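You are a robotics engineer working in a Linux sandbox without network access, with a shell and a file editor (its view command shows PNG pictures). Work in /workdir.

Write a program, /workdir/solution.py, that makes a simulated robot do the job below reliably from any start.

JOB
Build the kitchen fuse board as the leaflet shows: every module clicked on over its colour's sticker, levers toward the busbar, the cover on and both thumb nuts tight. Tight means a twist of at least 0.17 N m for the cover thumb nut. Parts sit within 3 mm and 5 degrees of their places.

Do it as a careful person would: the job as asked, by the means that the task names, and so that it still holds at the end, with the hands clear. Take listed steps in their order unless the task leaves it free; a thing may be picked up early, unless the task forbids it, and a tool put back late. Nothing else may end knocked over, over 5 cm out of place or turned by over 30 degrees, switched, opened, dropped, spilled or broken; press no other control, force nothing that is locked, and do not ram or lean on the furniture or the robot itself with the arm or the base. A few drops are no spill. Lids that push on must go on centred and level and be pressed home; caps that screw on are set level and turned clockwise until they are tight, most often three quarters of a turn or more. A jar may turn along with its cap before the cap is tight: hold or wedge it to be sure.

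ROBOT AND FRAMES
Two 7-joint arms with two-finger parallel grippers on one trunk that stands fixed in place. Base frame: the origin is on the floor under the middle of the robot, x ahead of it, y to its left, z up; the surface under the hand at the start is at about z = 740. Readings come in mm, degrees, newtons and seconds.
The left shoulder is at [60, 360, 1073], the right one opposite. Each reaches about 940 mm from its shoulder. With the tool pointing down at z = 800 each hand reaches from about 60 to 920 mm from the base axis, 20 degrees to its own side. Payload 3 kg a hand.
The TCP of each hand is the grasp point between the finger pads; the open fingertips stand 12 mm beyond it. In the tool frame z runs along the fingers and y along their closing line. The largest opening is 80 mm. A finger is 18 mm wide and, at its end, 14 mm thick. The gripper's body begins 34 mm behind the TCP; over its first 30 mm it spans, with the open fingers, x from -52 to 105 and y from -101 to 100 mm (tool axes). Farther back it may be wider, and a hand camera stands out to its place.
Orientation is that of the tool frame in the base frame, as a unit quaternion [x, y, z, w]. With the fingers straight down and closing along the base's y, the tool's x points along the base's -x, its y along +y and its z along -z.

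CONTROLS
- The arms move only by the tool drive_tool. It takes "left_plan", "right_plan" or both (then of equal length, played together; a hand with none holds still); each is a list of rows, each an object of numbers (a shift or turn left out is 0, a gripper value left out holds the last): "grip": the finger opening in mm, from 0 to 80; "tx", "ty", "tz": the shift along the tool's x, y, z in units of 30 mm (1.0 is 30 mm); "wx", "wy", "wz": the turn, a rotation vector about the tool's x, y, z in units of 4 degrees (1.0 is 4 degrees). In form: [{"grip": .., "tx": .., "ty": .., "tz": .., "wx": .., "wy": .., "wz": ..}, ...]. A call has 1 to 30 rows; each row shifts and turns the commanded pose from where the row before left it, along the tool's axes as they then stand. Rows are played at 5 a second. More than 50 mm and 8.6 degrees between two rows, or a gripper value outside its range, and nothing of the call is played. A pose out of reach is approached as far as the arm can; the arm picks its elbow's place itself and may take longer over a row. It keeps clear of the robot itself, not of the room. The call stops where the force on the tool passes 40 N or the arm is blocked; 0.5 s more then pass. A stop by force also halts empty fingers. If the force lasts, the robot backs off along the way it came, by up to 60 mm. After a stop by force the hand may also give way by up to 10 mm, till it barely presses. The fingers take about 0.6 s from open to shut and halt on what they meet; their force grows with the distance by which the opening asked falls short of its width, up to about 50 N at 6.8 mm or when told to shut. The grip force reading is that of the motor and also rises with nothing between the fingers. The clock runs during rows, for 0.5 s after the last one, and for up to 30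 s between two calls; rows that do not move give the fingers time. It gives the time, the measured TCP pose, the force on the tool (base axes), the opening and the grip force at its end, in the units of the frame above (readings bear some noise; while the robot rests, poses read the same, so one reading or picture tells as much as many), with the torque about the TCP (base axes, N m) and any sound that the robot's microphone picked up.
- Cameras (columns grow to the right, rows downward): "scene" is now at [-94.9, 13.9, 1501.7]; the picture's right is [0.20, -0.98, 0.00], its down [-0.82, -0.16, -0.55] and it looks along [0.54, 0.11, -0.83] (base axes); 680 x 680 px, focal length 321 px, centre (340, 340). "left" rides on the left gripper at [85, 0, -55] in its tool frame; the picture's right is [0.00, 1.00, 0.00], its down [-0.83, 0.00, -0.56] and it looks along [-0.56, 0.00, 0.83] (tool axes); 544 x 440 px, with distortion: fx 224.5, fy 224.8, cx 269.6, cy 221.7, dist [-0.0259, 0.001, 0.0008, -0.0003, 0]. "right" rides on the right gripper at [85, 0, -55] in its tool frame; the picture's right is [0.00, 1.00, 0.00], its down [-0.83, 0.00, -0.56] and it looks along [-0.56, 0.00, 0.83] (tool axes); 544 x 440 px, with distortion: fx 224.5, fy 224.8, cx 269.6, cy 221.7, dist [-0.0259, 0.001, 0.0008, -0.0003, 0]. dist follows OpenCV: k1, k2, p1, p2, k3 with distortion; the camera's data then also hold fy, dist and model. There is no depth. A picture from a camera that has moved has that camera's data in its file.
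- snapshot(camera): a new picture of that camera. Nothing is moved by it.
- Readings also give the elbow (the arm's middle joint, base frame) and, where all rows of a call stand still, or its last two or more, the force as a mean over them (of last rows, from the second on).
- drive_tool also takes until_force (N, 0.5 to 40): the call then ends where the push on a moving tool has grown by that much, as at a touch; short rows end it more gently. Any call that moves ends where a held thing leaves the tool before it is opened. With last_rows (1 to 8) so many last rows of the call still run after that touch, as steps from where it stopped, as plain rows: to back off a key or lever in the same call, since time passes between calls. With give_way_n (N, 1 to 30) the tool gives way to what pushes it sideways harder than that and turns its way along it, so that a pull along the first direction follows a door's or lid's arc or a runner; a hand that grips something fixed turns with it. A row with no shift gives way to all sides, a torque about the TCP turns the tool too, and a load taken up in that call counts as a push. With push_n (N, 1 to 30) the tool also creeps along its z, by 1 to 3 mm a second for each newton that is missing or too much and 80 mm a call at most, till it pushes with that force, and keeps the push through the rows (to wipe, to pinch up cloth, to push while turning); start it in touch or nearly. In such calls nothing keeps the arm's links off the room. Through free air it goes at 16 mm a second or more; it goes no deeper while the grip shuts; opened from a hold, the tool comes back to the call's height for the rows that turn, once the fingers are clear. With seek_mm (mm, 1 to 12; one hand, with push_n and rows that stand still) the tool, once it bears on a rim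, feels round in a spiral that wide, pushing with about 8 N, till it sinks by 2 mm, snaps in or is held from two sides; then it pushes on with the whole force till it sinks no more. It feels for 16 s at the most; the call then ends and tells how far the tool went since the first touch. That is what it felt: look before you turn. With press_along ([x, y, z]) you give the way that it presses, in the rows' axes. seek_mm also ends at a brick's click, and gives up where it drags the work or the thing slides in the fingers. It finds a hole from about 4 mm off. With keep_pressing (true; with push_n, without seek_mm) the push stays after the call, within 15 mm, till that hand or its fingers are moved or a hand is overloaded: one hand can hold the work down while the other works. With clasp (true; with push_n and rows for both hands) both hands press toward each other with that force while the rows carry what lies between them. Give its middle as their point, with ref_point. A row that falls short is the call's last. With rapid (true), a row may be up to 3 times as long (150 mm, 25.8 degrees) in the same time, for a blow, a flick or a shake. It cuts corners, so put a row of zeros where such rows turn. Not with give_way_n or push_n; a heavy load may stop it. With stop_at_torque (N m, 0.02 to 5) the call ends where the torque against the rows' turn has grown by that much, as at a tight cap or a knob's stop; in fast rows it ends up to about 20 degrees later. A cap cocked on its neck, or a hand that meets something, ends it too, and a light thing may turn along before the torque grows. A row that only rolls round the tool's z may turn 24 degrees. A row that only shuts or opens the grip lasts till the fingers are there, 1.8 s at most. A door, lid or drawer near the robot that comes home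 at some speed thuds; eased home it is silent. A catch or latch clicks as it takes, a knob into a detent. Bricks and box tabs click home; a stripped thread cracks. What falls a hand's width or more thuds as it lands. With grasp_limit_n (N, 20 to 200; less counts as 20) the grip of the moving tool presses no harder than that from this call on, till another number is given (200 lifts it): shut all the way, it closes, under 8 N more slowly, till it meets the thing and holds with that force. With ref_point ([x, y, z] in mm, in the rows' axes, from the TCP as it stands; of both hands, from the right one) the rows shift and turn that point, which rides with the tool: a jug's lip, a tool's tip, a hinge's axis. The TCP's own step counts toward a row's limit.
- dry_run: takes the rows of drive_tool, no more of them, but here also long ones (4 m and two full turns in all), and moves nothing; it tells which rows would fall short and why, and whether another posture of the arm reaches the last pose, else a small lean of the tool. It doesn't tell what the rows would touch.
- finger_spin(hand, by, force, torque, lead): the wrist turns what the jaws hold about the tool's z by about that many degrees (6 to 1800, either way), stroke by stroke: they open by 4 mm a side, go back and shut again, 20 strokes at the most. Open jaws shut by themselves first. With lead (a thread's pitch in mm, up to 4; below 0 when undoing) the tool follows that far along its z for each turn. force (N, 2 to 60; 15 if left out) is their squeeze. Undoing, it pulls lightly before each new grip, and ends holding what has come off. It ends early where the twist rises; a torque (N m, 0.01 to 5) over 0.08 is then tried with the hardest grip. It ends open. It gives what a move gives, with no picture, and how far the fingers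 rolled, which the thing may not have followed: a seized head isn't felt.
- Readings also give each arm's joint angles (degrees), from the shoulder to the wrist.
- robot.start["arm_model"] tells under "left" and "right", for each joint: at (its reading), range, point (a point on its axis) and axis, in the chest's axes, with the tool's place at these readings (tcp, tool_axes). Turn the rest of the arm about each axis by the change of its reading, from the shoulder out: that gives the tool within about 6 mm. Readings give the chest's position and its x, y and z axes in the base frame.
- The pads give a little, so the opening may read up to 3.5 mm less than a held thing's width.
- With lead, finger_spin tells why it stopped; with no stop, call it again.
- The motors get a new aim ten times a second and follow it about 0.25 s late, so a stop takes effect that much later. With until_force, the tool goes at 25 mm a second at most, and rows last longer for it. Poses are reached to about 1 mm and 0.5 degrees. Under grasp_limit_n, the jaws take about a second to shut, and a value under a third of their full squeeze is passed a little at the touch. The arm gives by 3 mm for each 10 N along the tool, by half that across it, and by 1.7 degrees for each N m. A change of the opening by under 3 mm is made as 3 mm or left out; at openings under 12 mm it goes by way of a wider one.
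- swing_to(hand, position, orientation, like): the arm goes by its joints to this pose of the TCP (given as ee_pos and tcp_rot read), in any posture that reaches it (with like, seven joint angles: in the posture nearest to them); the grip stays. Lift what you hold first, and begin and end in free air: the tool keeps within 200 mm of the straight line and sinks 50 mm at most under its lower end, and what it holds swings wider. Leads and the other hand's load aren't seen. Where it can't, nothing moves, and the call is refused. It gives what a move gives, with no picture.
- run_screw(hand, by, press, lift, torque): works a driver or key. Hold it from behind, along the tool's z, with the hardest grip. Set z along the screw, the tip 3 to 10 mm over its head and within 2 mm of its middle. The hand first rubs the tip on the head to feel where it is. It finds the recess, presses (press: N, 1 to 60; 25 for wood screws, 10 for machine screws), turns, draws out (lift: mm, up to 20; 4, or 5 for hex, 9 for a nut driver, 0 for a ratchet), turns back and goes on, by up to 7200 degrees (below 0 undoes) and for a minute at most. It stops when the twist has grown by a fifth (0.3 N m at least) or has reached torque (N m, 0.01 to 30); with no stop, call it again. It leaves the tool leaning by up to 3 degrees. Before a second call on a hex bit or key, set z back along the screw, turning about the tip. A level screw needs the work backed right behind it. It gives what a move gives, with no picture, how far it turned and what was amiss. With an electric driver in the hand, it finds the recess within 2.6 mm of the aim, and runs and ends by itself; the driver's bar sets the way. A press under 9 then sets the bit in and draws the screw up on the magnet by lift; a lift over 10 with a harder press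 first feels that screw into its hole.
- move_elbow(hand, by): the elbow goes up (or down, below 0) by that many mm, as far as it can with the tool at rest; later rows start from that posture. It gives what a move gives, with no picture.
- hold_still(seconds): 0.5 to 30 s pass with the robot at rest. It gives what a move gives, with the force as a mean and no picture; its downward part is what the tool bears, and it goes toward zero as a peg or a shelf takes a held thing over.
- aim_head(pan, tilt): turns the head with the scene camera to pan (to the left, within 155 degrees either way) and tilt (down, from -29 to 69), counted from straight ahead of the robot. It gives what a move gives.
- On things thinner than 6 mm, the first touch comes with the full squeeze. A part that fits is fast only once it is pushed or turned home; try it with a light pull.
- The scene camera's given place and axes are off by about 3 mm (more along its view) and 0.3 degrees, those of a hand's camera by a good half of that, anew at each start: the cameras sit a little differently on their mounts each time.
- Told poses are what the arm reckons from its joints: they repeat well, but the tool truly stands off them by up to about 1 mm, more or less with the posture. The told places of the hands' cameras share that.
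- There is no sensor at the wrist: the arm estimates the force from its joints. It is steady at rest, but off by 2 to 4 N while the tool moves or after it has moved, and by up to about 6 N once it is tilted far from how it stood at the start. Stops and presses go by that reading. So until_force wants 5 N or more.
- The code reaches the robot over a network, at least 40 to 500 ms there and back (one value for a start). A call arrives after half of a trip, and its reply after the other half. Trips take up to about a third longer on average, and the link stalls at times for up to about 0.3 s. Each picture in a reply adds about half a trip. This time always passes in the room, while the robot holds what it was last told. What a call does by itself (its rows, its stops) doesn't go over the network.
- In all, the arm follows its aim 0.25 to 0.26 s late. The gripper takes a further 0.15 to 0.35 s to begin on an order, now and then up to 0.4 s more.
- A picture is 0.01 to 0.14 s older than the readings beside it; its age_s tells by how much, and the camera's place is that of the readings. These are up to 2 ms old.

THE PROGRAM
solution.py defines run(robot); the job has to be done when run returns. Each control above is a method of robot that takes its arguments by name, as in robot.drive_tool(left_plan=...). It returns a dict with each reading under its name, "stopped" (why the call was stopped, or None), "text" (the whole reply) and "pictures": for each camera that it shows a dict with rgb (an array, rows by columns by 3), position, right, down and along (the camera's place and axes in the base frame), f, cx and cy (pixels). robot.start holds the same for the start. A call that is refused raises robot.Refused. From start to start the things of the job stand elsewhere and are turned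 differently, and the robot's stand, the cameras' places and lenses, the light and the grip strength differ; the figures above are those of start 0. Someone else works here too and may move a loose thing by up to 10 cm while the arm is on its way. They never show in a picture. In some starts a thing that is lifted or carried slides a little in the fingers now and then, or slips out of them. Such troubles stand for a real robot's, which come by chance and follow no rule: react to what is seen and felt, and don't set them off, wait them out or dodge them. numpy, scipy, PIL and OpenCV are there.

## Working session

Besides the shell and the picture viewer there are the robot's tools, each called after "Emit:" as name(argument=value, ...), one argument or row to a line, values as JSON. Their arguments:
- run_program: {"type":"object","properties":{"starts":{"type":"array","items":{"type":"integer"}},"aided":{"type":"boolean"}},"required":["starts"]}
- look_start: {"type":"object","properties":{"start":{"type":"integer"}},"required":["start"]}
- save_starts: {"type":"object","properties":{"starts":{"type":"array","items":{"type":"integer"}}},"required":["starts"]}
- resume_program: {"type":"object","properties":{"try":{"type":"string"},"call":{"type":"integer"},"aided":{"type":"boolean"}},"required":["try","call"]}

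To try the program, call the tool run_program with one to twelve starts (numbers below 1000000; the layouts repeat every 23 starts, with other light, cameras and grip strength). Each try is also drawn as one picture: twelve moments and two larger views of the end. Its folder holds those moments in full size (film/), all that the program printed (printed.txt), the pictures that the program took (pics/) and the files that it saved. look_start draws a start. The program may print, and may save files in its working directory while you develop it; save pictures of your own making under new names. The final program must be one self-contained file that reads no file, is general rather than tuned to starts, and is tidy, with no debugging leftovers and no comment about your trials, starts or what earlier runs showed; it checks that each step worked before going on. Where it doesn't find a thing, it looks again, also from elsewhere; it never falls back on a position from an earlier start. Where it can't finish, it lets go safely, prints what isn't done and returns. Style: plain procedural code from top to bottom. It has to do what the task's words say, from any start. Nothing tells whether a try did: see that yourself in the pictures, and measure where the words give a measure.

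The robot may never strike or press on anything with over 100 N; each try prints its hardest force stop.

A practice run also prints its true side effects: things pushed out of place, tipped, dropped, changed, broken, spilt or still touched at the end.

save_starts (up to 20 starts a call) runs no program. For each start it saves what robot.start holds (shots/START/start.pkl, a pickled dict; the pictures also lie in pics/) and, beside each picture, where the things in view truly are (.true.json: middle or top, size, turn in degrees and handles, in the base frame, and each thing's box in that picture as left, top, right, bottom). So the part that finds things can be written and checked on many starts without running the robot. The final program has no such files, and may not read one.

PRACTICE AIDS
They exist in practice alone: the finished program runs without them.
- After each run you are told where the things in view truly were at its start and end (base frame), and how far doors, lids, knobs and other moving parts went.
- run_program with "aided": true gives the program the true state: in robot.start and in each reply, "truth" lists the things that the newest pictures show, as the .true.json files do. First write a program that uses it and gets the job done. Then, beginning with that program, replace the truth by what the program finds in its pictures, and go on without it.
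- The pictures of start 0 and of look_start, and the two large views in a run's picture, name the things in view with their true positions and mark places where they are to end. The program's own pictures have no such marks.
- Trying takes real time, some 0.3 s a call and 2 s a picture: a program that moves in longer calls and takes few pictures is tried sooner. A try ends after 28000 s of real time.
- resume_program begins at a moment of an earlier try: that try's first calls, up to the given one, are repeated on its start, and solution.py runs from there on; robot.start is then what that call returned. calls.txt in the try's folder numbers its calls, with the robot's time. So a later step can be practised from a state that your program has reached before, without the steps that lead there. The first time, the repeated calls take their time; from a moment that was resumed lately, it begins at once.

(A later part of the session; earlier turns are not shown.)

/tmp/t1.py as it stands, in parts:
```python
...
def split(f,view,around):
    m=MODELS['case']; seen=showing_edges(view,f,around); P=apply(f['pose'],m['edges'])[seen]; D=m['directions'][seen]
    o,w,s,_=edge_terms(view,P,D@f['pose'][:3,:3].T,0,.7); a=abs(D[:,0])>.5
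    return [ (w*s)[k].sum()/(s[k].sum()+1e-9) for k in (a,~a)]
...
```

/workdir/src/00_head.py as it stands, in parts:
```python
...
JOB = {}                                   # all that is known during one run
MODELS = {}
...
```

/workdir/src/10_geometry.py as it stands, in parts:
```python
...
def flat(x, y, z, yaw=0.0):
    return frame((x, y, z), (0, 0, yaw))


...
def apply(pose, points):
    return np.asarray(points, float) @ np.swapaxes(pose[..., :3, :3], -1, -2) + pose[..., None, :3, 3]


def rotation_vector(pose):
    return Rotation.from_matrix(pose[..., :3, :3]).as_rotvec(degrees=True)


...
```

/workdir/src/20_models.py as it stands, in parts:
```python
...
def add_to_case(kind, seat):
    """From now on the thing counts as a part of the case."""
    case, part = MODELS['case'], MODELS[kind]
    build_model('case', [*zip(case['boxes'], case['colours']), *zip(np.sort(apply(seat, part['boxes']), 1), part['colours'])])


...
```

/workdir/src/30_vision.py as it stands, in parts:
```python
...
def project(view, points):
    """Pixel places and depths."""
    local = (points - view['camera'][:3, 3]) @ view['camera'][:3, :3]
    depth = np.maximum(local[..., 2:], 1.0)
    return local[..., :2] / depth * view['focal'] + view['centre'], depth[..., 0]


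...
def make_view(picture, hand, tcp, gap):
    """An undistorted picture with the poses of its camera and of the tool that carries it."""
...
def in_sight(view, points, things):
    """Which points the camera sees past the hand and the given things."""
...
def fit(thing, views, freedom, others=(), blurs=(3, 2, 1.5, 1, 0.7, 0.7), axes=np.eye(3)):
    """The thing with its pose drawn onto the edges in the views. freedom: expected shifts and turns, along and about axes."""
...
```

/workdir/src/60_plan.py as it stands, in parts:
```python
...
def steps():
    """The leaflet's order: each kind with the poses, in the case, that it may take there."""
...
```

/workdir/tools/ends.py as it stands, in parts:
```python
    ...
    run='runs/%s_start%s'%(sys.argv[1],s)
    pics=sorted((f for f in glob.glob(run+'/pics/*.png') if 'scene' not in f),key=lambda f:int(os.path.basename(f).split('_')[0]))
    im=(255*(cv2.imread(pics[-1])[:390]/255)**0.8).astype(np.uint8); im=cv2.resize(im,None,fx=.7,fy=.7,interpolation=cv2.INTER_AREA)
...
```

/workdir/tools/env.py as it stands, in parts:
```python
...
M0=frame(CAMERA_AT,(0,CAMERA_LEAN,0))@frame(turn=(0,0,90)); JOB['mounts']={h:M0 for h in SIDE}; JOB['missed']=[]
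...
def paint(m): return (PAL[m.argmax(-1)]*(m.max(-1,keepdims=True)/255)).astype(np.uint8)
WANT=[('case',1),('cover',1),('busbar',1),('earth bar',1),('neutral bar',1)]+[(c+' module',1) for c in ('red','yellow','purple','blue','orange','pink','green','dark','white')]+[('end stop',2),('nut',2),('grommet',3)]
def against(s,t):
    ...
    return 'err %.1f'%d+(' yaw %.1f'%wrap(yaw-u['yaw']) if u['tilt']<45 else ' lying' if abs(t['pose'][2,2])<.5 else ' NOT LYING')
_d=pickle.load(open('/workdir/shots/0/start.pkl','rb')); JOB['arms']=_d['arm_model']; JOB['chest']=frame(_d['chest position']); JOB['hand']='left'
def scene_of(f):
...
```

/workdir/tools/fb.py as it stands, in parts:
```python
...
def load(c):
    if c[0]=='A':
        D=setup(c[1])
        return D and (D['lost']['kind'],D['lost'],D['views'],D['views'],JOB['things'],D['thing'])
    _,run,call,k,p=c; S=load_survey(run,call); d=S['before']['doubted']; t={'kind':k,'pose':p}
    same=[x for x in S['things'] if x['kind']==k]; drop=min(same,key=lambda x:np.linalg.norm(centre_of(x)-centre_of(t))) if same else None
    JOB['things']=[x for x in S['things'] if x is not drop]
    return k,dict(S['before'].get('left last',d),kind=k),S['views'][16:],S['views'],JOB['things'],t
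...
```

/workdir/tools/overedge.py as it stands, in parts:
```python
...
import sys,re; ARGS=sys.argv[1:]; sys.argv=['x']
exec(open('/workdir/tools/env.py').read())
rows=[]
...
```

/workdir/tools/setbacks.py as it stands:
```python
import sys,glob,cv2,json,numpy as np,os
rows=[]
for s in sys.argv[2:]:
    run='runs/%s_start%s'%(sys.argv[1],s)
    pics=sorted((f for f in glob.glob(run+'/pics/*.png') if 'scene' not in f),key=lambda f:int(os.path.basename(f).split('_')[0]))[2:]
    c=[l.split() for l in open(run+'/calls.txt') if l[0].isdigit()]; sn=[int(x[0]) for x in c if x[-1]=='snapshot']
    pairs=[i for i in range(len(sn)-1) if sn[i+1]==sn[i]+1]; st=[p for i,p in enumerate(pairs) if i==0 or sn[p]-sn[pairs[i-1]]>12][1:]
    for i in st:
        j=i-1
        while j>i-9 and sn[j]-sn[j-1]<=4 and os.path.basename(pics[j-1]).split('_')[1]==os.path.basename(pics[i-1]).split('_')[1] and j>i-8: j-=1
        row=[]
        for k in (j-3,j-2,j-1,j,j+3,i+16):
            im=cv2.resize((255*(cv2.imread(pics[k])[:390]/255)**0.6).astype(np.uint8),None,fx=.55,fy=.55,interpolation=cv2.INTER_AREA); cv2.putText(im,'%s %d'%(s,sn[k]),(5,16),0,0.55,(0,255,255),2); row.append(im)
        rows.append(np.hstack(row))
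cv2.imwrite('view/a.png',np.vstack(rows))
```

View /workdir/view/b.png

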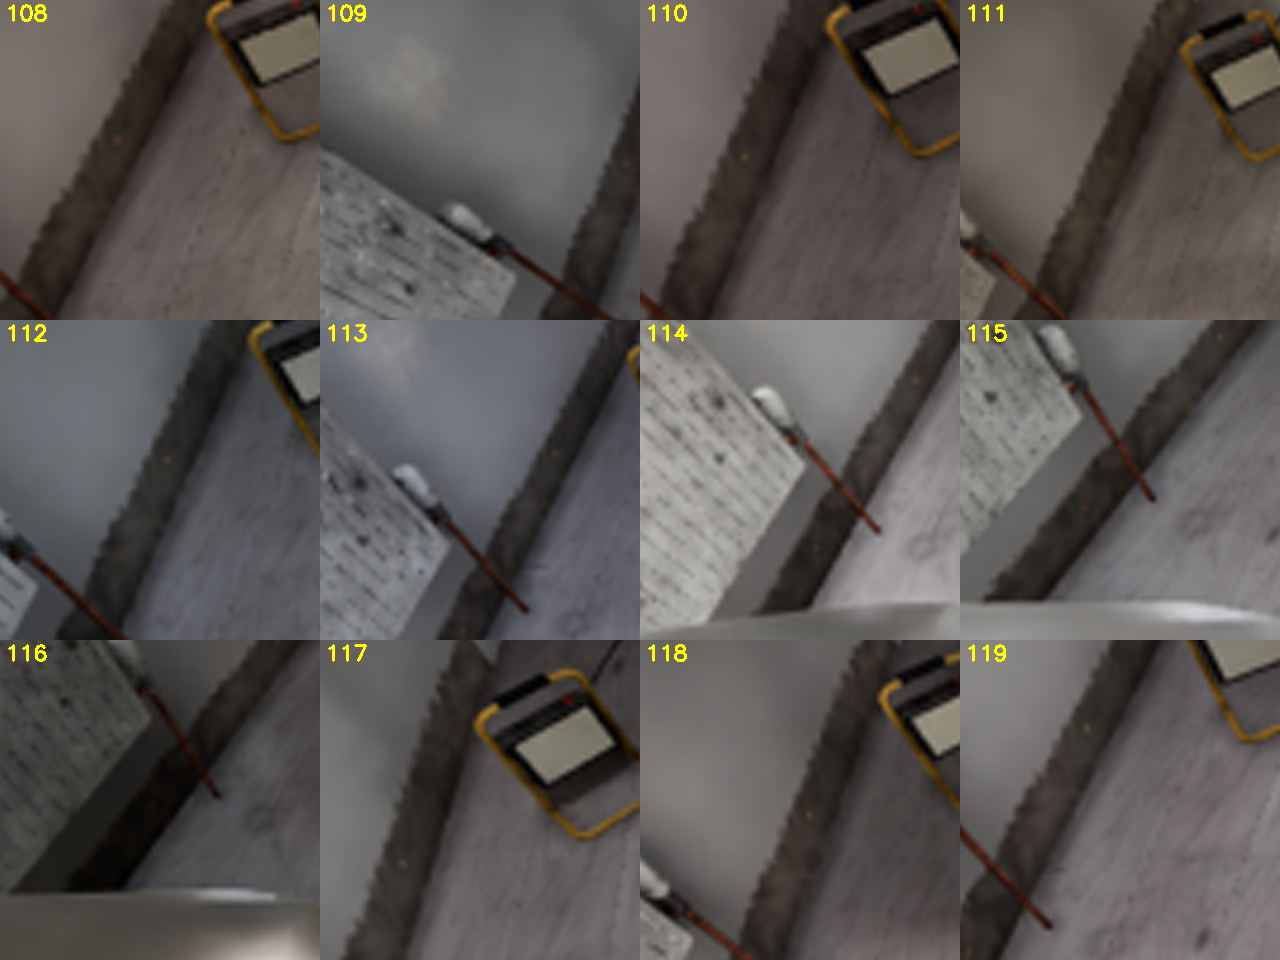

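View /workdir/view/a.png

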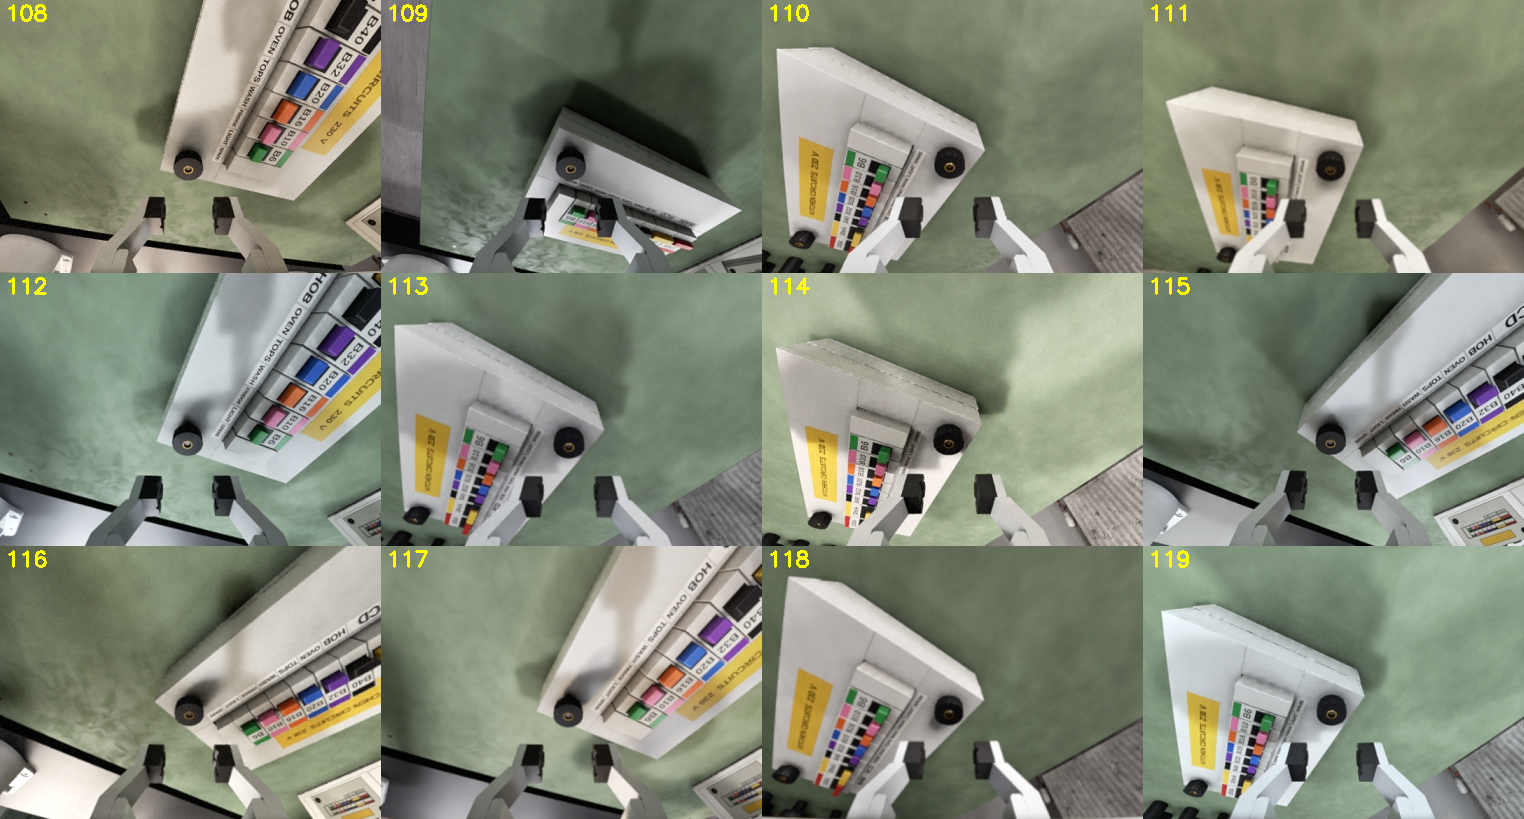

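```bash
cd /workdir; export OMP_NUM_THREADS=1; sed -n 1,254p src/85_insert.py
```

```text
# ---------------------------------------------------------------- putting things into the case

def see_case(view, hiding):
    """Corrects the case's pose from the view, in which that thing hides a part of it; False if the case is not there."""
    case = JOB['case']
    around = [hiding, *nearby(centre_of(case), others_than(case, hiding), 200)]
    fitted = fit(case, [view], np.array([3, 3, 0.8, 0.15, 0.15, 2]), around, blurs=(4, 3, 2, 1.5, 1, 0.7, 0.7))
    log_fit('case', view, case, fitted, around, [])  #dev
    if fitted['sharpness'] < 0.27:
        return False
    case['pose'], JOB['case as seen'] = level(fitted), fitted['pose']
    return True


def sight(refine):
    """Looks at load and case together; False if one of them is gone."""
    if load_gone():
        return False
    view = look(JOB['hand'])
    see_load(view, refine)
    return see_case(view, held())


def tool_for(pose):
    """The tool's pose that brings the load to that pose in the case."""
    return JOB['case as seen'] @ pose @ JOB['load']['grasp']


def bring_over(seat):
    """Brings the load by sight to just above where it begins to enter its seat, on a way that keeps off its neighbours."""
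    hand, kind = JOB['hand'], JOB['load']['kind']
    place, least, height = aside(kind, seat, 3), ENTRY.get(kind, 6) + 4, HOVER - 3
    wide = frame((2 * outward(seat), 2.5, 0)) @ place if on_rail(kind) else place
    JOB['case as seen'] = JOB['case']['pose']
    if not travel(hand, tool_for(raised(wide, HOVER))):
        return False
    for _ in range(3):
        if not sight(True) or not settle(hand, tool_for(raised(wide, height)), 1):
            break
        height = lower(hand, tool_for(wide), least, 9)
        if height < least + 2:
            return sight(False) and settle(hand, tool_for(raised(place, least)), 0.4)
        note('blocked', height)  #dev
        height += 15
        move(hand, raised(tool_now(hand), 15))
    return False


def enter_rail(seat):
    """Lets the load down astride the rail, feeling for it if need be; True if it got there."""
    hand, kind = JOB['hand'], JOB['load']['kind']
    for shift in (0, 0.8, -0.8, 1.6, -1.6, 2.4, -2.4):
        goal = tool_for(aside(kind, frame((0, shift, 0)) @ seat, 3))
        if shift:
            settle(hand, raised(goal, 9), 0.4)
        height = lower(hand, goal, 1.5)
        rep('lowered %.1f' % shift, goal)  #dev
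        if height < 3.5:
            return True
    return False


def click_on(seat):
    """Slides the load along the rail to its place and presses; True once it snaps on. A snap after a pop may be a neighbour's."""
    hand, along, others = JOB['hand'], JOB['case']['pose'][:3, 0], min(heard('snap'), heard('pop'))
    for place in (aside(JOB['load']['kind'], seat, GAP), *(frame((outward(seat) * gap, 0, 0)) @ seat for gap in (0, 1.6, -1))):
        shift = along @ (tool_for(place) - tool_now(hand))[:3, 3]
        if heard('snap') > others or load_gone() or not move(hand, frame(along * shift) @ tool_now(hand), step=1):
            break
        press(hand, PRESS)
        if heard('snap') and heard('pop') >= heard('snap'):
            press(hand, PRESS)
        rep('pressed', tool_for(seat))  #dev
    return heard('snap') > others


def seek(hand, width):
    """Feels round in a spiral for a way down."""
    call('drive_tool', **{hand + '_plan': [{}] * 3}, push_n=9, seek_mm=width, press_along=(-tool_now(hand)[2, :3]).tolist())


def enter_socket(seat):
    """Lets the load down into its seat, feeling for it if need be; True if it went in. A nut has to rest on its thread."""
    hand, kind = JOB['hand'], JOB['load']['kind']
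    goal, lowest = tool_for(seat), 1 if kind == 'nut' else LET_GO.get(kind, 0)
    inside = (lowest + ENTRY[kind]) / 2 + 3 * (kind == 'nut')
    if lower(hand, goal, lowest) > inside:
        rep('lowered', goal)  #dev
        seek(hand, 3)
    rep('entered', goal)  #dev
    x, y, height = (tool_now(hand) - goal)[:3, 3]
    return height <= inside and (kind != 'nut' or height > 4 and np.hypot(x, y) < 4)


def hang_cover(seat):
    """Brings the cover down until the finger in its window is just above the modules, from where it is to sink onto the studs."""
    hand, goal = JOB['hand'], tool_for(seat)
    least = MODULE_TOP + 1.5 + FINGERTIP - (seat @ JOB['load']['grasp'])[2, 3]
    settle(hand, raised(goal, max(least, lower(hand, goal, least))), 0.35)
    rep('hung', goal)  #dev
    return not load_gone()


def poke(hand, point, most):
    """Presses on that point of the case with the shut fingertips; gives the height over it at which they bear."""
    tool = tool_now(hand)
    tip = apply(tool, [(-np.clip(100 * tool[2, 0], -9, 9), 0, FINGERTIP)])[0]
    goal = frame(apply(JOB['case as seen'], [point])[0] - tip) @ tool
    move(hand, raised(tool, max(0, goal[2, 3] + 25 - tool[2, 3])))
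    set_grip(hand, 0)
    settle(hand, raised(goal, 25))
    height = lower(hand, goal, -4)
    if height > -3:
        height = press(hand, most) - goal[2, 3]
    rep('poked to %.1f' % height, goal)  #dev
    move(hand, raised(goal, 40))
    return height


def press_neighbours(seat):
    """Presses on the modules next to the seat until each that was heard to come off has snapped on again; True if all are down."""
    done = [x for colour, x, _ in RAIL if x <= seat[0, 3] or all(kind != colour + ' module' for kind, _ in JOB['to do'])]
    heights = [poke(JOB['hand'], (x, 12, MODULE_TOP), PRESS)
               for x in sorted(done, key=lambda x: abs(x - seat[0, 3] + 1))[:3] if heard('snap') <= heard('pop')]
    return heard('snap') > heard('pop') or max(heights) < 1


def seen_in_place(thing, seat, fast):
    """Looks at a thing that has been put in, twice if in doubt, and notes where it is. One felt to be fast has the benefit of the doubt."""
    hand, case = JOB['hand'], JOB['case']
    for _ in range(2):
        view = look(hand)
        see_case(view, dict(thing, pose=case['pose'] @ seat))
        place = JOB['case as seen'] @ seat
        fitted = fit(dict(thing, pose=place), [view], np.full(6, 2.0), [case])
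        miss, thing['pose'] = np.linalg.inv(place) @ fitted['pose'], fitted['pose']
        log_fit('after', view, dict(thing, pose=place), fitted, [case], [])  #dev
        note('   seated', miss[:3, 3], rotation_vector(miss))  #dev
        near = (abs(miss[:3, 3]) < (3, 3, 5 if thing['kind'] == 'nut' else 3.5)).all() and np.linalg.norm(rotation_vector(miss)) < 5
        if fitted['samples'] < 20 or near and fitted['sharpness'] > 0.18:
            return True
        move(hand, raised(tool_now(hand), 25))
    return fast and fitted['sharpness'] < 0.4


def cover_on_case(thing, seat):
    """The pose, in the case, at which the cover is seen to lie on it, or None."""
    view, case, shifts = look(JOB['hand']), JOB['case'], np.arange(-15, 15.1, 1.5)
    see_case(view, dict(thing, pose=case['pose'] @ raised(seat, 8)))
    place = JOB['case as seen'] @ seat
    starts = [raised(place, height) for height in (0, 8, 17)]
    starts += likely_poses(dict(thing, pose=starts[2]), view, [case], case['pose'][:3, :3], (shifts, shifts, [0], [0], [0], shifts / 2), 3)
    fits = [fit(dict(thing, pose=pose), [view], np.array([2, 2, 3, 3, 2, 1]), [case], axes=case['pose'][:3, :3]) for pose in starts]
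    fitted = max(fits, key=lambda fitted: fitted['sharpness'])
    log_fit('cover', view, dict(thing, pose=place), fitted, [case], [fitted['sharpness'] for fitted in fits])  #dev
    return np.linalg.inv(JOB['case as seen']) @ fitted['pose'] if fitted['sharpness'] > 0.3 else None


def press_cover(thing, seat, yaw):
    """Bears on the cover at both sides of its window, and slides it into line if it has caught on the modules; True once it is down."""
    hand, bearing_on = JOB['hand'], hand_pose((0, 0, COVER + FINGERTIP), yaw)
    set_grip(hand, 70)
    for _ in range(5):
        lies = cover_on_case(thing, seat) if travel(hand, JOB['case']['pose'] @ raised(seat, 75) @ bearing_on) else None
        if lies is None:
            break
        thing['pose'] = JOB['case']['pose'] @ lies
        note('   cover lies', lies[:3, 3] - seat[:3, 3], rotation_vector(lies))  #dev
        start, goal = (JOB['case as seen'] @ pose @ bearing_on for pose in (flat(*lies[:2, 3], seat[2, 3], rotation_vector(lies)[2]), seat))
        settle(hand, raised(start, 35))
        height = lower(hand, start, -4, 8)
        rep('bears', goal)  #dev
        if height > 3:
            drive(hand, line(tool_now(hand), raised(goal, height), 0.7), push_n=8)
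            rep('slid', goal)  #dev
            seek(hand, 3)
            rep('sought', goal)  #dev
        height = tool_now(hand)[2, 3] - goal[2, 3]
        move(hand, raised(tool_now(hand), 60))
        if abs(height) <= 3:
            return True
    return False


def roll(hand, by, step, **options):
    """Turns the tool clockwise about its own axis."""
    count = min(30, int(abs(by) / step) + 1)
    call('drive_tool', **{hand + '_plan': [{'wz': float(by / count / 4)}] * count}, **options)


def free_stroke(hand, centre):
    """The yaws at which the longest stroke at that place begins and ends."""
    points = around(obstacles(standing()), centre, 60)
    middle = bearing(hand, frame(centre)) + SIDE[hand] * (EASY_LOW[6] + EASY_HIGH[6]) / 2
    yaws = middle + np.arange(120, -121, -10)
    tools = np.array([hand_pose(centre, yaw) for yaw in yaws])
    free = (reach(hand, tools, points) > 0) & [clearance(tool, body_boxes(), points) >= 7 for tool in tools]
    runs = np.split(np.arange(len(yaws)), np.flatnonzero(np.diff(free)) + 1)
    longest = max(runs, key=lambda run: free[run].sum())
    return yaws[longest[0]], yaws[longest[-1]]


def wind_back(hand, goal):
    """Turns the open fingers back round the nut."""
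    roll(hand, -wrap(np.diff([yaw_pitch(pose)[0] for pose in line_to(hand, goal)])).sum(), 20)
    move(hand, goal)


def screw_on(centre, width):
    """Turns the nut down, stroke by stroke, and slowly once it resists, until its twist has halted four strokes; gives the outcome."""
    hand, turned, halted, firm = JOB['hand'], 0, False, 0
    first, last = free_stroke(hand, centre)
    note('stroke', first, last)  #dev
    for _ in range(70):
        wind_back(hand, hand_pose(centre, first))
        set_grip(hand, 0)
        gripped, slow, yaw = abs(opening(hand) - width) < 3.5, halted, yaw_pitch(tool_now(hand))[0]
        if gripped and slow:
            roll(hand, 50, 2, stop_at_torque=TWIST + 0.1)
        elif gripped:
            roll(hand, max(first - last, 30), 8, stop_at_torque=TWIST, **({'push_n': 5} if turned < 400 else {}))
        halted, pull = 'torque' in str(JOB['reply']['stopped']), force_now(hand)
        turned += (yaw - yaw_pitch(tool_now(hand))[0] + 20) % 360 - 20
        firm = firm + halted if halted or slow else 0
        set_grip(hand, width + 2 * RELEASE)
        note('   turned %d' % turned, 'pull', pull - force_now(hand), 'halted', halted, firm)  #dev
        centre = centre + np.append(np.clip(0.08 * (pull - force_now(hand))[:2], -1, 1), 0)
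        if firm == 4 or not gripped or turned > 3600:
            break
    return 'seated' if firm == 4 else 'failed' if turned < 360 else 'stuck'


def put_in(seat):
    """Lets the load into its seat and presses it home if it is to snap in; True if that was felt or heard."""
    kind = JOB['load']['kind']
    if on_rail(kind):
        return enter_rail(seat) and click_on(seat)
    if kind == 'cover':
        return hang_cover(seat)
    if not enter_socket(seat):
        return False
    if kind.endswith('bar'):
        press(JOB['hand'], 25 if kind == 'busbar' else PRESS)
        rep('pressed', tool_for(seat))  #dev
    return heard('snap') > 0 or not kind.endswith(' bar')


def bring_in(seat):
    """Tries up to three times to get the load into its seat."""
    for _ in range(3):
        if load_gone() or not bring_over(seat):
            break
        if put_in(seat):
```

```bash
cd /workdir; export OMP_NUM_THREADS=1; cat > tools/tail.py <<'EOF'
# tail.py RUN FROM TO : the hand pictures FROM..TO (counted from the end) with their indices
import sys,glob,cv2,numpy as np,os
run=sys.argv[1]; pics=sorted((f for f in glob.glob(run+'/pics/*.png') if 'scene' not in f),key=lambda f:int(os.path.basename(f).split('_')[0]))
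R=[]
for k in range(int(sys.argv[2]),int(sys.argv[3])):
    im=cv2.resize((255*(cv2.imread(pics[k])[:390]/255)**0.8).astype(np.uint8),None,fx=.5,fy=.5,interpolation=cv2.INTER_AREA); cv2.putText(im,'%d %s'%(k,os.path.basename(pics[k])[:-4]),(4,15),0,0.5,(0,255,255),2); R.append(im)
R+=[R[0]*0]*(-len(R)%6)
cv2.imwrite(sys.argv[4],np.vstack([np.hstack(R[k:k+6]) for k in range(0,len(R),6)]))
EOF
python tools/tail.py runs/044_start111 -36 -12 view/a.png; for s in $(seq 108 119); do python - $s <<'EOF'
import sys
c=[l.split() for l in open('/workdir/runs/044_start%s/calls.txt'%sys.argv[1]) if l[0].isdigit()]; sn=[int(x[0]) for x in c if x[-1]=='snapshot']
pairs=[i for i in range(len(sn)-1) if sn[i+1]==sn[i]+1]; st=[p for i,p in enumerate(pairs) if i==0 or sn[p]-sn[pairs[i-1]]>12][1:]
print(sys.argv[1],len(c),'calls; re-surveys at calls',[sn[p] for p in st],'picture index from the end',[p-len(sn) for p in st])
EOF
done
```

```text
108 1233 calls; re-surveys at calls [] picture index from the end []
109 1222 calls; re-surveys at calls [] picture index from the end []
110 1278 calls; re-surveys at calls [] picture index from the end []
111 1494 calls; re-surveys at calls [1068] picture index from the end [-51]
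112 1387 calls; re-surveys at calls [174, 525] picture index from the end [-160, -102]
113 1643 calls; re-surveys at calls [1097, 1268, 1367, 1440] picture index from the end [-116, -85, -56, -30]
114 1456 calls; re-surveys at calls [242, 809] picture index from the end [-161, -76]
115 1269 calls; re-surveys at calls [] picture index from the end []
116 1267 calls; re-surveys at calls [] picture index from the end []
117 1323 calls; re-surveys at calls [1203] picture index from the end [-21]
118 1510 calls; re-surveys at calls [293, 458] picture index from the end [-164, -127]
119 1429 calls; re-surveys at calls [163, 256, 440] picture index from the end [-182, -154, -118]
```

View /workdir/view/a.png

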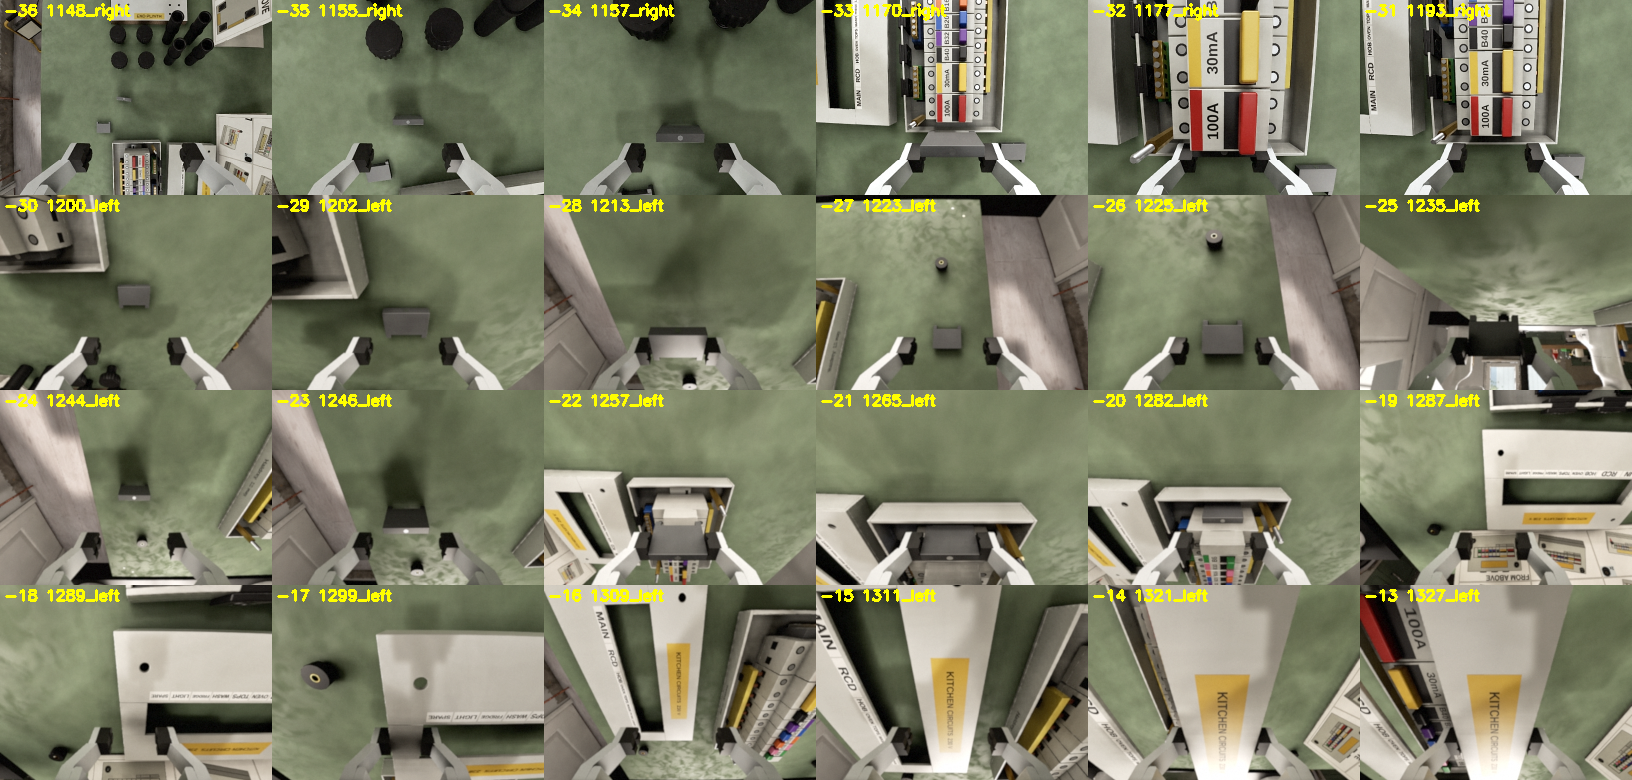

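```bash
cd /workdir; export OMP_NUM_THREADS=1; cat > tools/hidden2.py <<'EOF'
# hidden2.py RUN x y yaw FROM TO : per-picture offsets of the parts that end under the cover, with crops of the end stops
import sys; A=sys.argv[1:]; sys.argv=['x']
exec(open('/workdir/tools/env.py').read())
JOB['table']=740.0; JOB['case']=None
run=A[0]; pics=sorted((f for f in glob.glob(run+'/pics/*.png') if 'scene' not in f),key=lambda f:int(os.path.basename(f).split('_')[0]))
def view(f):
    j=json.load(open(f[:-4]+'.json')); j['rgb']=cv2.imread(f)[...,::-1]; h='left' if 'left' in f else 'right'
    axes=np.array([j[a] for a in('right','down','along')]).T; tool=axes@M0[:3,:3].T
    return make_view(j,h,np.array(j['position'])-tool@M0[:3,3],50)
parts=[(kind,seats[0]) for kind,seats in steps() if kind not in('cover','nut')]
import copy; MODELS['bare']=copy.deepcopy(MODELS['case'])
for kind,seat in parts: add_to_case(kind,seat)
res={}; crops=[]
for k in range(int(A[4]),int(A[5])):
    v=view(pics[k]); best=max((fit({'kind':'case','pose':flat(float(A[1]),float(A[2]),740,float(A[3])+yaw)},[v],np.array([3,3,2,.4,.4,2]),[],blurs=(4,3,2,1.5,1,.7,.7)) for yaw in (0,180)),key=lambda c:c['sharpness'])
    if best['sharpness']<0.27 or best['samples']<200: continue
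    for n,(kind,seat) in enumerate(parts):
        if kind not in('busbar','neutral bar','earth bar','end stop'): continue
        place=best['pose']@seat; others=[dict(kind='bare',pose=best['pose'])]+[dict(kind=q,pose=best['pose']@s) for m,(q,s) in enumerate(parts) if m!=n]
        t=fit(dict(kind=kind,pose=place),[v],np.full(6,2.0),others)
        if t['samples']>20 and t['sharpness']>0.25:
            d=np.linalg.inv(place)@t['pose']; off=apply(d,[MODELS[kind]['middle']])[0]-MODELS[kind]['middle']
            res.setdefault((n,kind),[]).append((k,off,rotation_vector(d),t['sharpness'],t['samples']))
            if kind=='end stop':
                c=apply(place,[MODELS[kind]['middle']]); uv,dep=project(v,c); half=50*v['focal']/dep[0]; s=100/half
                im=cv2.warpAffine((255*(v['image']/255)**.7).astype(np.uint8),np.array([[s,0,-s*(uv[0,0]-half)],[0,s,-s*(uv[0,1]-half)]]),(200,200),flags=cv2.INTER_CUBIC)
                E=apply(place,MODELS[kind]['edges'])
                for q in ((project(v,E[in_sight(v,E,others+[dict(kind=kind,pose=place)])])[0]-uv[0]+half)*s)[::2]: cv2.circle(im,(int(q[0]),int(q[1])),1,(255,0,0),-1)
                cv2.putText(im,'%s %s %d %.1f'%(run[-3:],'red' if seat[0,3]<0 else 'white',k,np.linalg.norm(off)),(3,13),0,0.45,(255,255,0),1); crops.append((n,im))
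line=run[-3:]
for (n,kind),r in sorted(res.items()):
    if kind=='end stop': line+='\n    stop %s: '%('red end' if parts[n][1][0,3]<0 else 'white end')+'; '.join('%d %s %.1fdeg s%.2f n%d'%(k,o.round(1).tolist(),np.linalg.norm(t),s,m) for k,o,t,s,m in r[-4:])
    else: line+=' | %s %.1fmm %.1fdeg (%d)'%(kind,np.linalg.norm(np.median([x[1] for x in r],0)),np.linalg.norm(np.median([x[2] for x in r],0)),len(r))
print(line)
pickle.dump([im for n in (15,16) for im in [i for m,i in crops if m==n][-4:]],open('view/h%s.pkl'%run[-3:],'wb'))
EOF
printf '%s\n' "runs/044_start108 570 24 179 -36 -8" "runs/044_start111 574 -77 180 -52 -8" "runs/044_start117 562 -25 180 -62 -8" "runs/044_start113 618 -19 -179 -135 -20" | timeout 570 xargs -P2 -L1 python tools/hidden2.py
python - <<'EOF'
import pickle,cv2,numpy as np
R=[]
for s in (108,111,113,117):
    I=pickle.load(open('/workdir/view/h%d.pkl'%s,'rb')); R.append(np.hstack(I+[np.zeros((200,200,3),np.uint8)]*(8-len(I))))
cv2.imwrite('/workdir/view/a.png',np.vstack(R)[...,::-1])
EOF
```

```text
108 | busbar 0.7mm 1.0deg (12) | neutral bar 0.9mm 0.2deg (6) | earth bar 0.9mm 0.8deg (5)
    stop red end: -24 [-1.7, 2.4, 1.1] 1.0deg s0.39 n52
    stop white end: -20 [-0.4, -0.1, -0.8] 0.5deg s0.53 n115
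111 | busbar 1.1mm 0.8deg (19) | neutral bar 0.9mm 0.7deg (9) | earth bar 0.6mm 0.2deg (10)
    stop red end: -41 [4.4, 0.2, -0.5] 3.7deg s0.61 n40; -36 [-2.8, -0.2, -1.0] 3.0deg s0.42 n105; -30 [0.4, 0.4, 0.2] 1.1deg s0.28 n54; -16 [0.1, -0.1, -0.6] 0.1deg s0.31 n78
    stop white end: -45 [-3.8, -0.5, -0.1] 3.6deg s0.27 n84; -44 [3.2, -0.5, -0.3] 1.1deg s0.46 n94; -43 [0.6, 0.1, 0.4] 1.8deg s0.37 n42; -20 [-0.2, 0.0, -1.5] 2.5deg s0.47 n108
117 | busbar 1.1mm 0.3deg (7) | neutral bar 2.6mm 0.7deg (5) | earth bar 1.4mm 0.7deg (8)
    stop red end: -45 [0.6, -0.1, 0.1] 0.5deg s0.66 n25
    stop white end: -56 [2.5, -0.1, -1.2] 3.3deg s0.29 n143; -48 [-1.5, 0.0, -0.3] 0.5deg s0.82 n31; -46 [1.3, -0.0, 0.5] 0.4deg s0.80 n31
113 | busbar 1.8mm 0.8deg (6) | neutral bar 1.4mm 1.8deg (3) | earth bar 0.3mm 0.6deg (1)
    stop red end: -107 [1.2, -2.1, -0.1] 1.8deg s0.56 n33; -106 [1.6, 1.0, -0.1] 0.7deg s0.45 n35; -76 [2.9, -1.0, -0.4] 1.5deg s0.44 n34; -21 [1.0, -3.2, 0.3] 1.6deg s0.54 n33
    stop white end: -107 [-1.4, -2.7, -0.1] 0.5deg s0.39 n33
```

View /workdir/view/a.png

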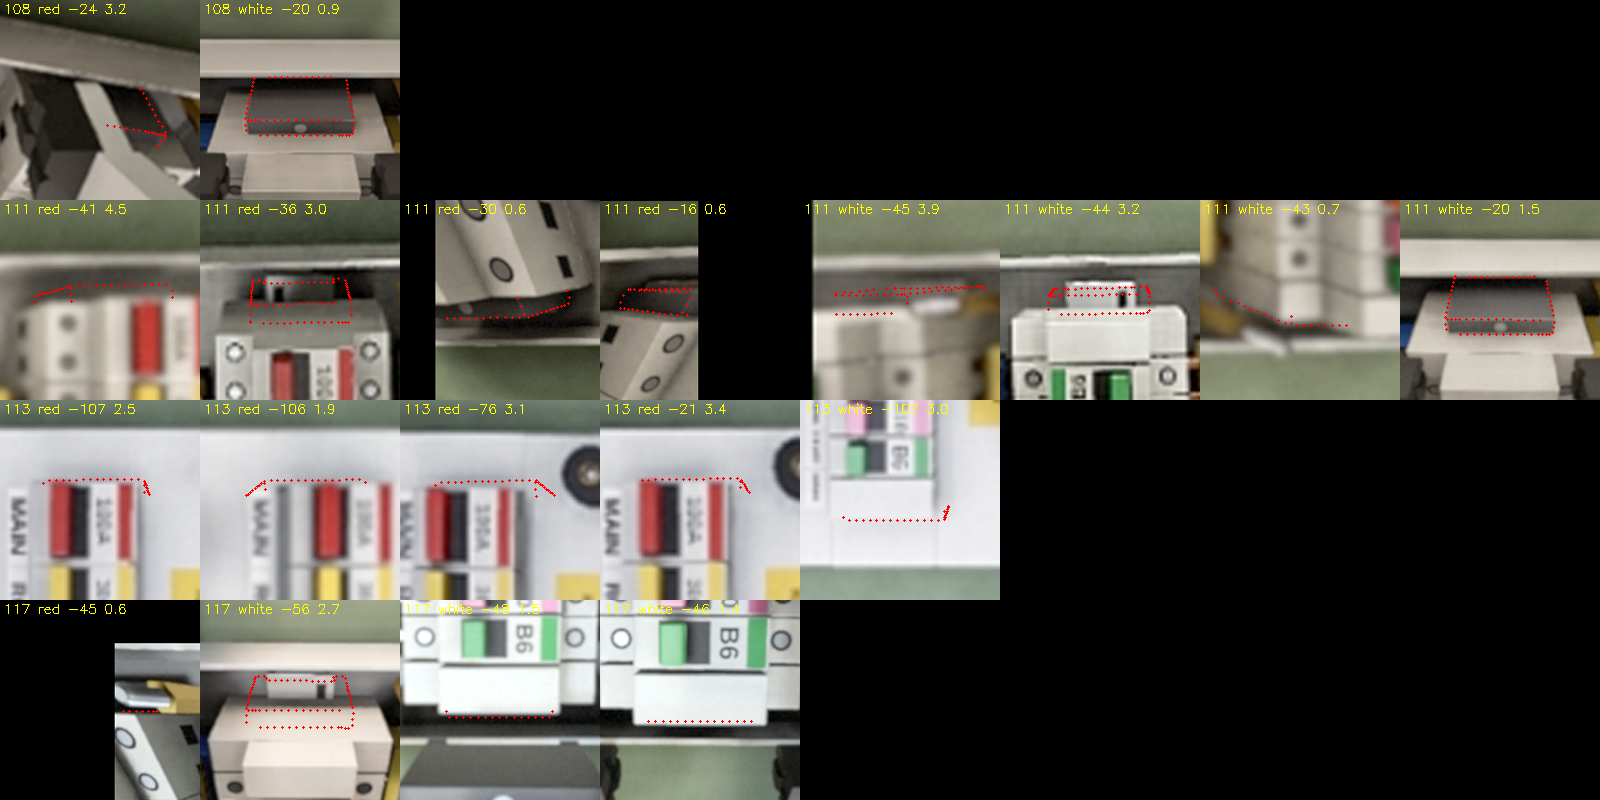

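```bash
cd /workdir; python tools/tail.py runs/044_start113 -146 -110 view/b.png; python tools/tail.py runs/044_start108 -32 -14 view/c.png
```

```text
(no output)
```

View /workdir/view/b.png

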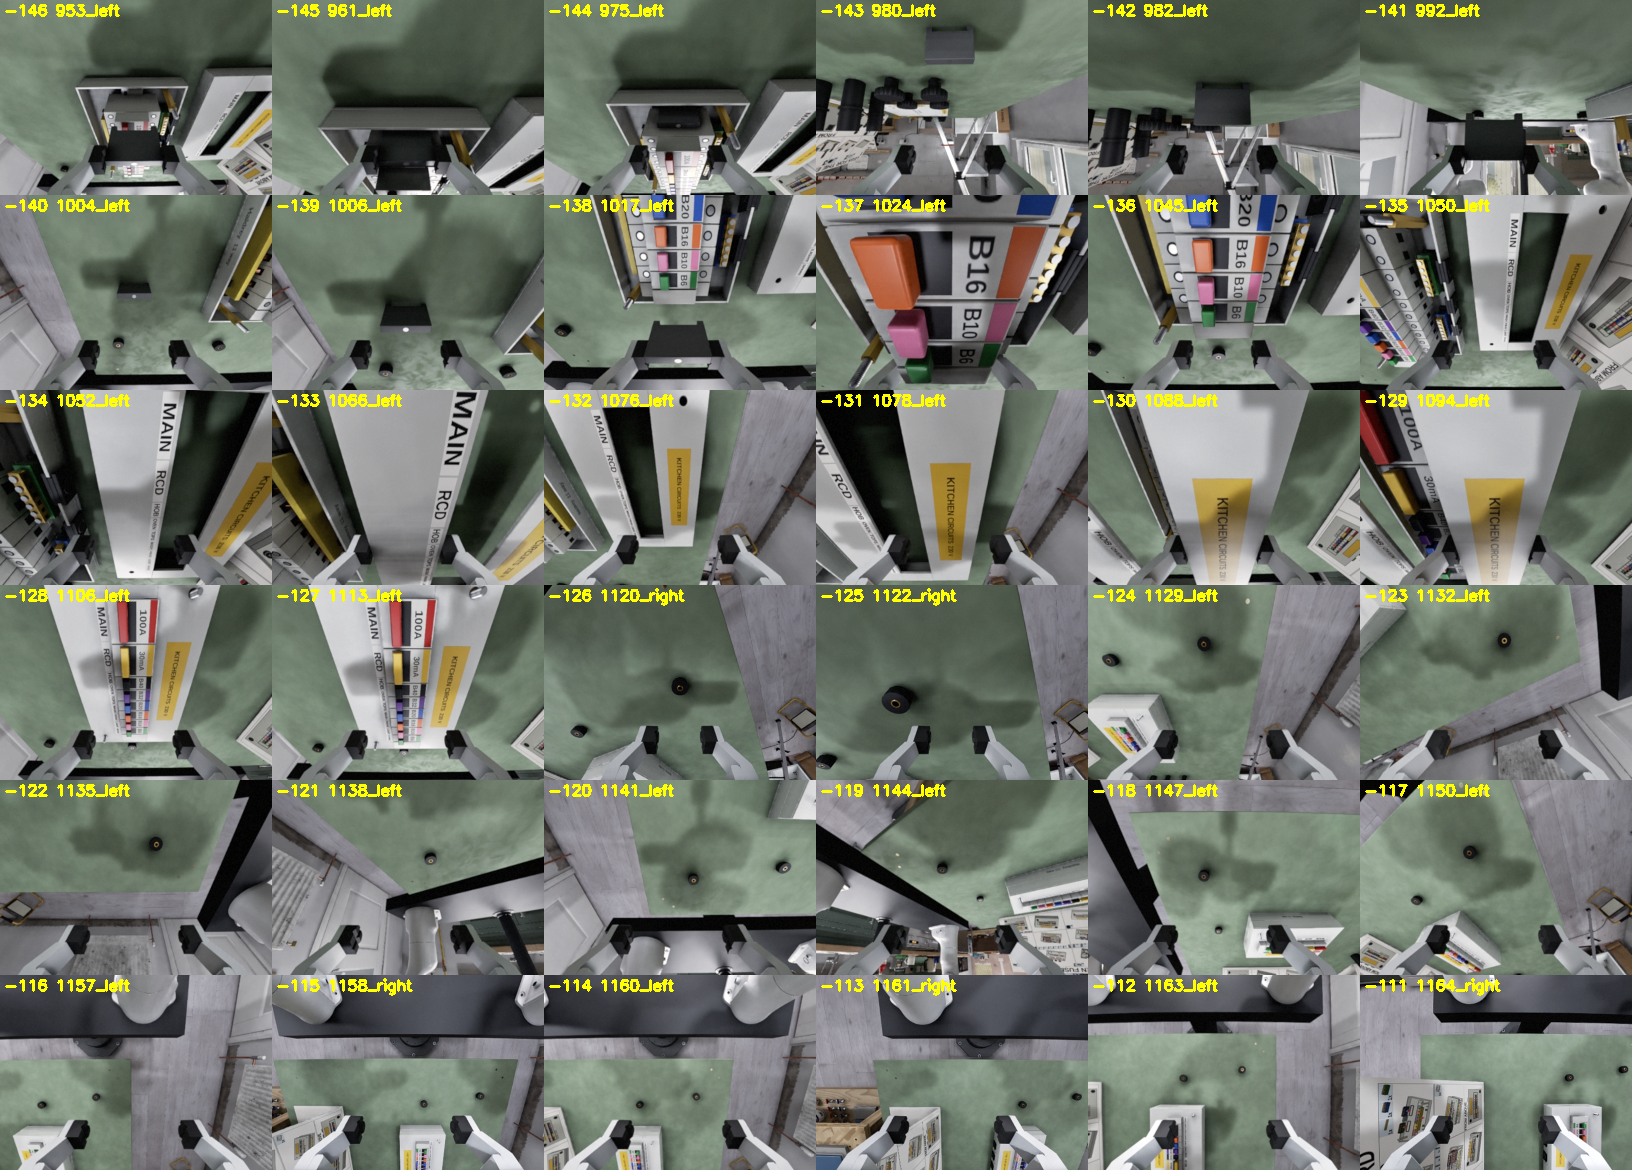

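View /workdir/view/c.png

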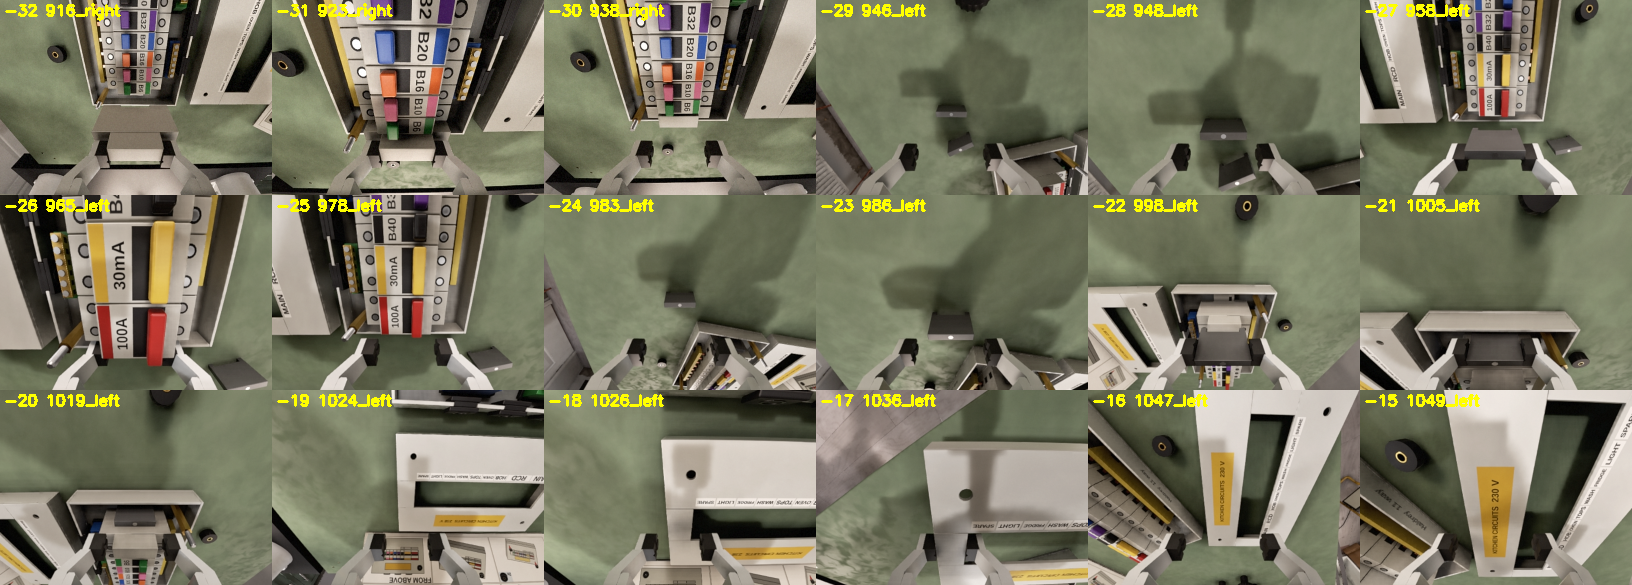

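```bash
cd /workdir; export OMP_NUM_THREADS=1; python tools/hidden2.py runs/044_start113 618 -19 -179 -160 -131 & python tools/hidden2.py runs/044_start117 562 -25 180 -62 -42; wait; python tools/setbacks.py 044 111 112 113 && cp view/a.png view/b.png; python tools/setbacks.py 044 114 117 118 119
```

```text
117 | busbar 1.1mm 0.3deg (7) | neutral bar 2.6mm 0.7deg (5) | earth bar 1.4mm 0.7deg (8)
    stop red end: -45 [0.6, -0.1, 0.1] 0.5deg s0.66 n25
    stop white end: -56 [2.5, -0.1, -1.2] 3.3deg s0.29 n143; -48 [-1.5, 0.0, -0.3] 0.5deg s0.82 n31; -46 [1.3, -0.0, 0.5] 0.4deg s0.80 n31
113 | busbar 0.9mm 1.5deg (7) | neutral bar 0.5mm 1.1deg (1) | earth bar 1.9mm 1.4deg (1)
    stop red end: -159 [-0.6, -0.5, -0.8] 2.8deg s0.39 n46; -144 [-0.5, -0.5, 0.9] 2.3deg s0.30 n113
    stop white end: -140 [0.9, -0.8, -0.3] 0.7deg s0.55 n35
```

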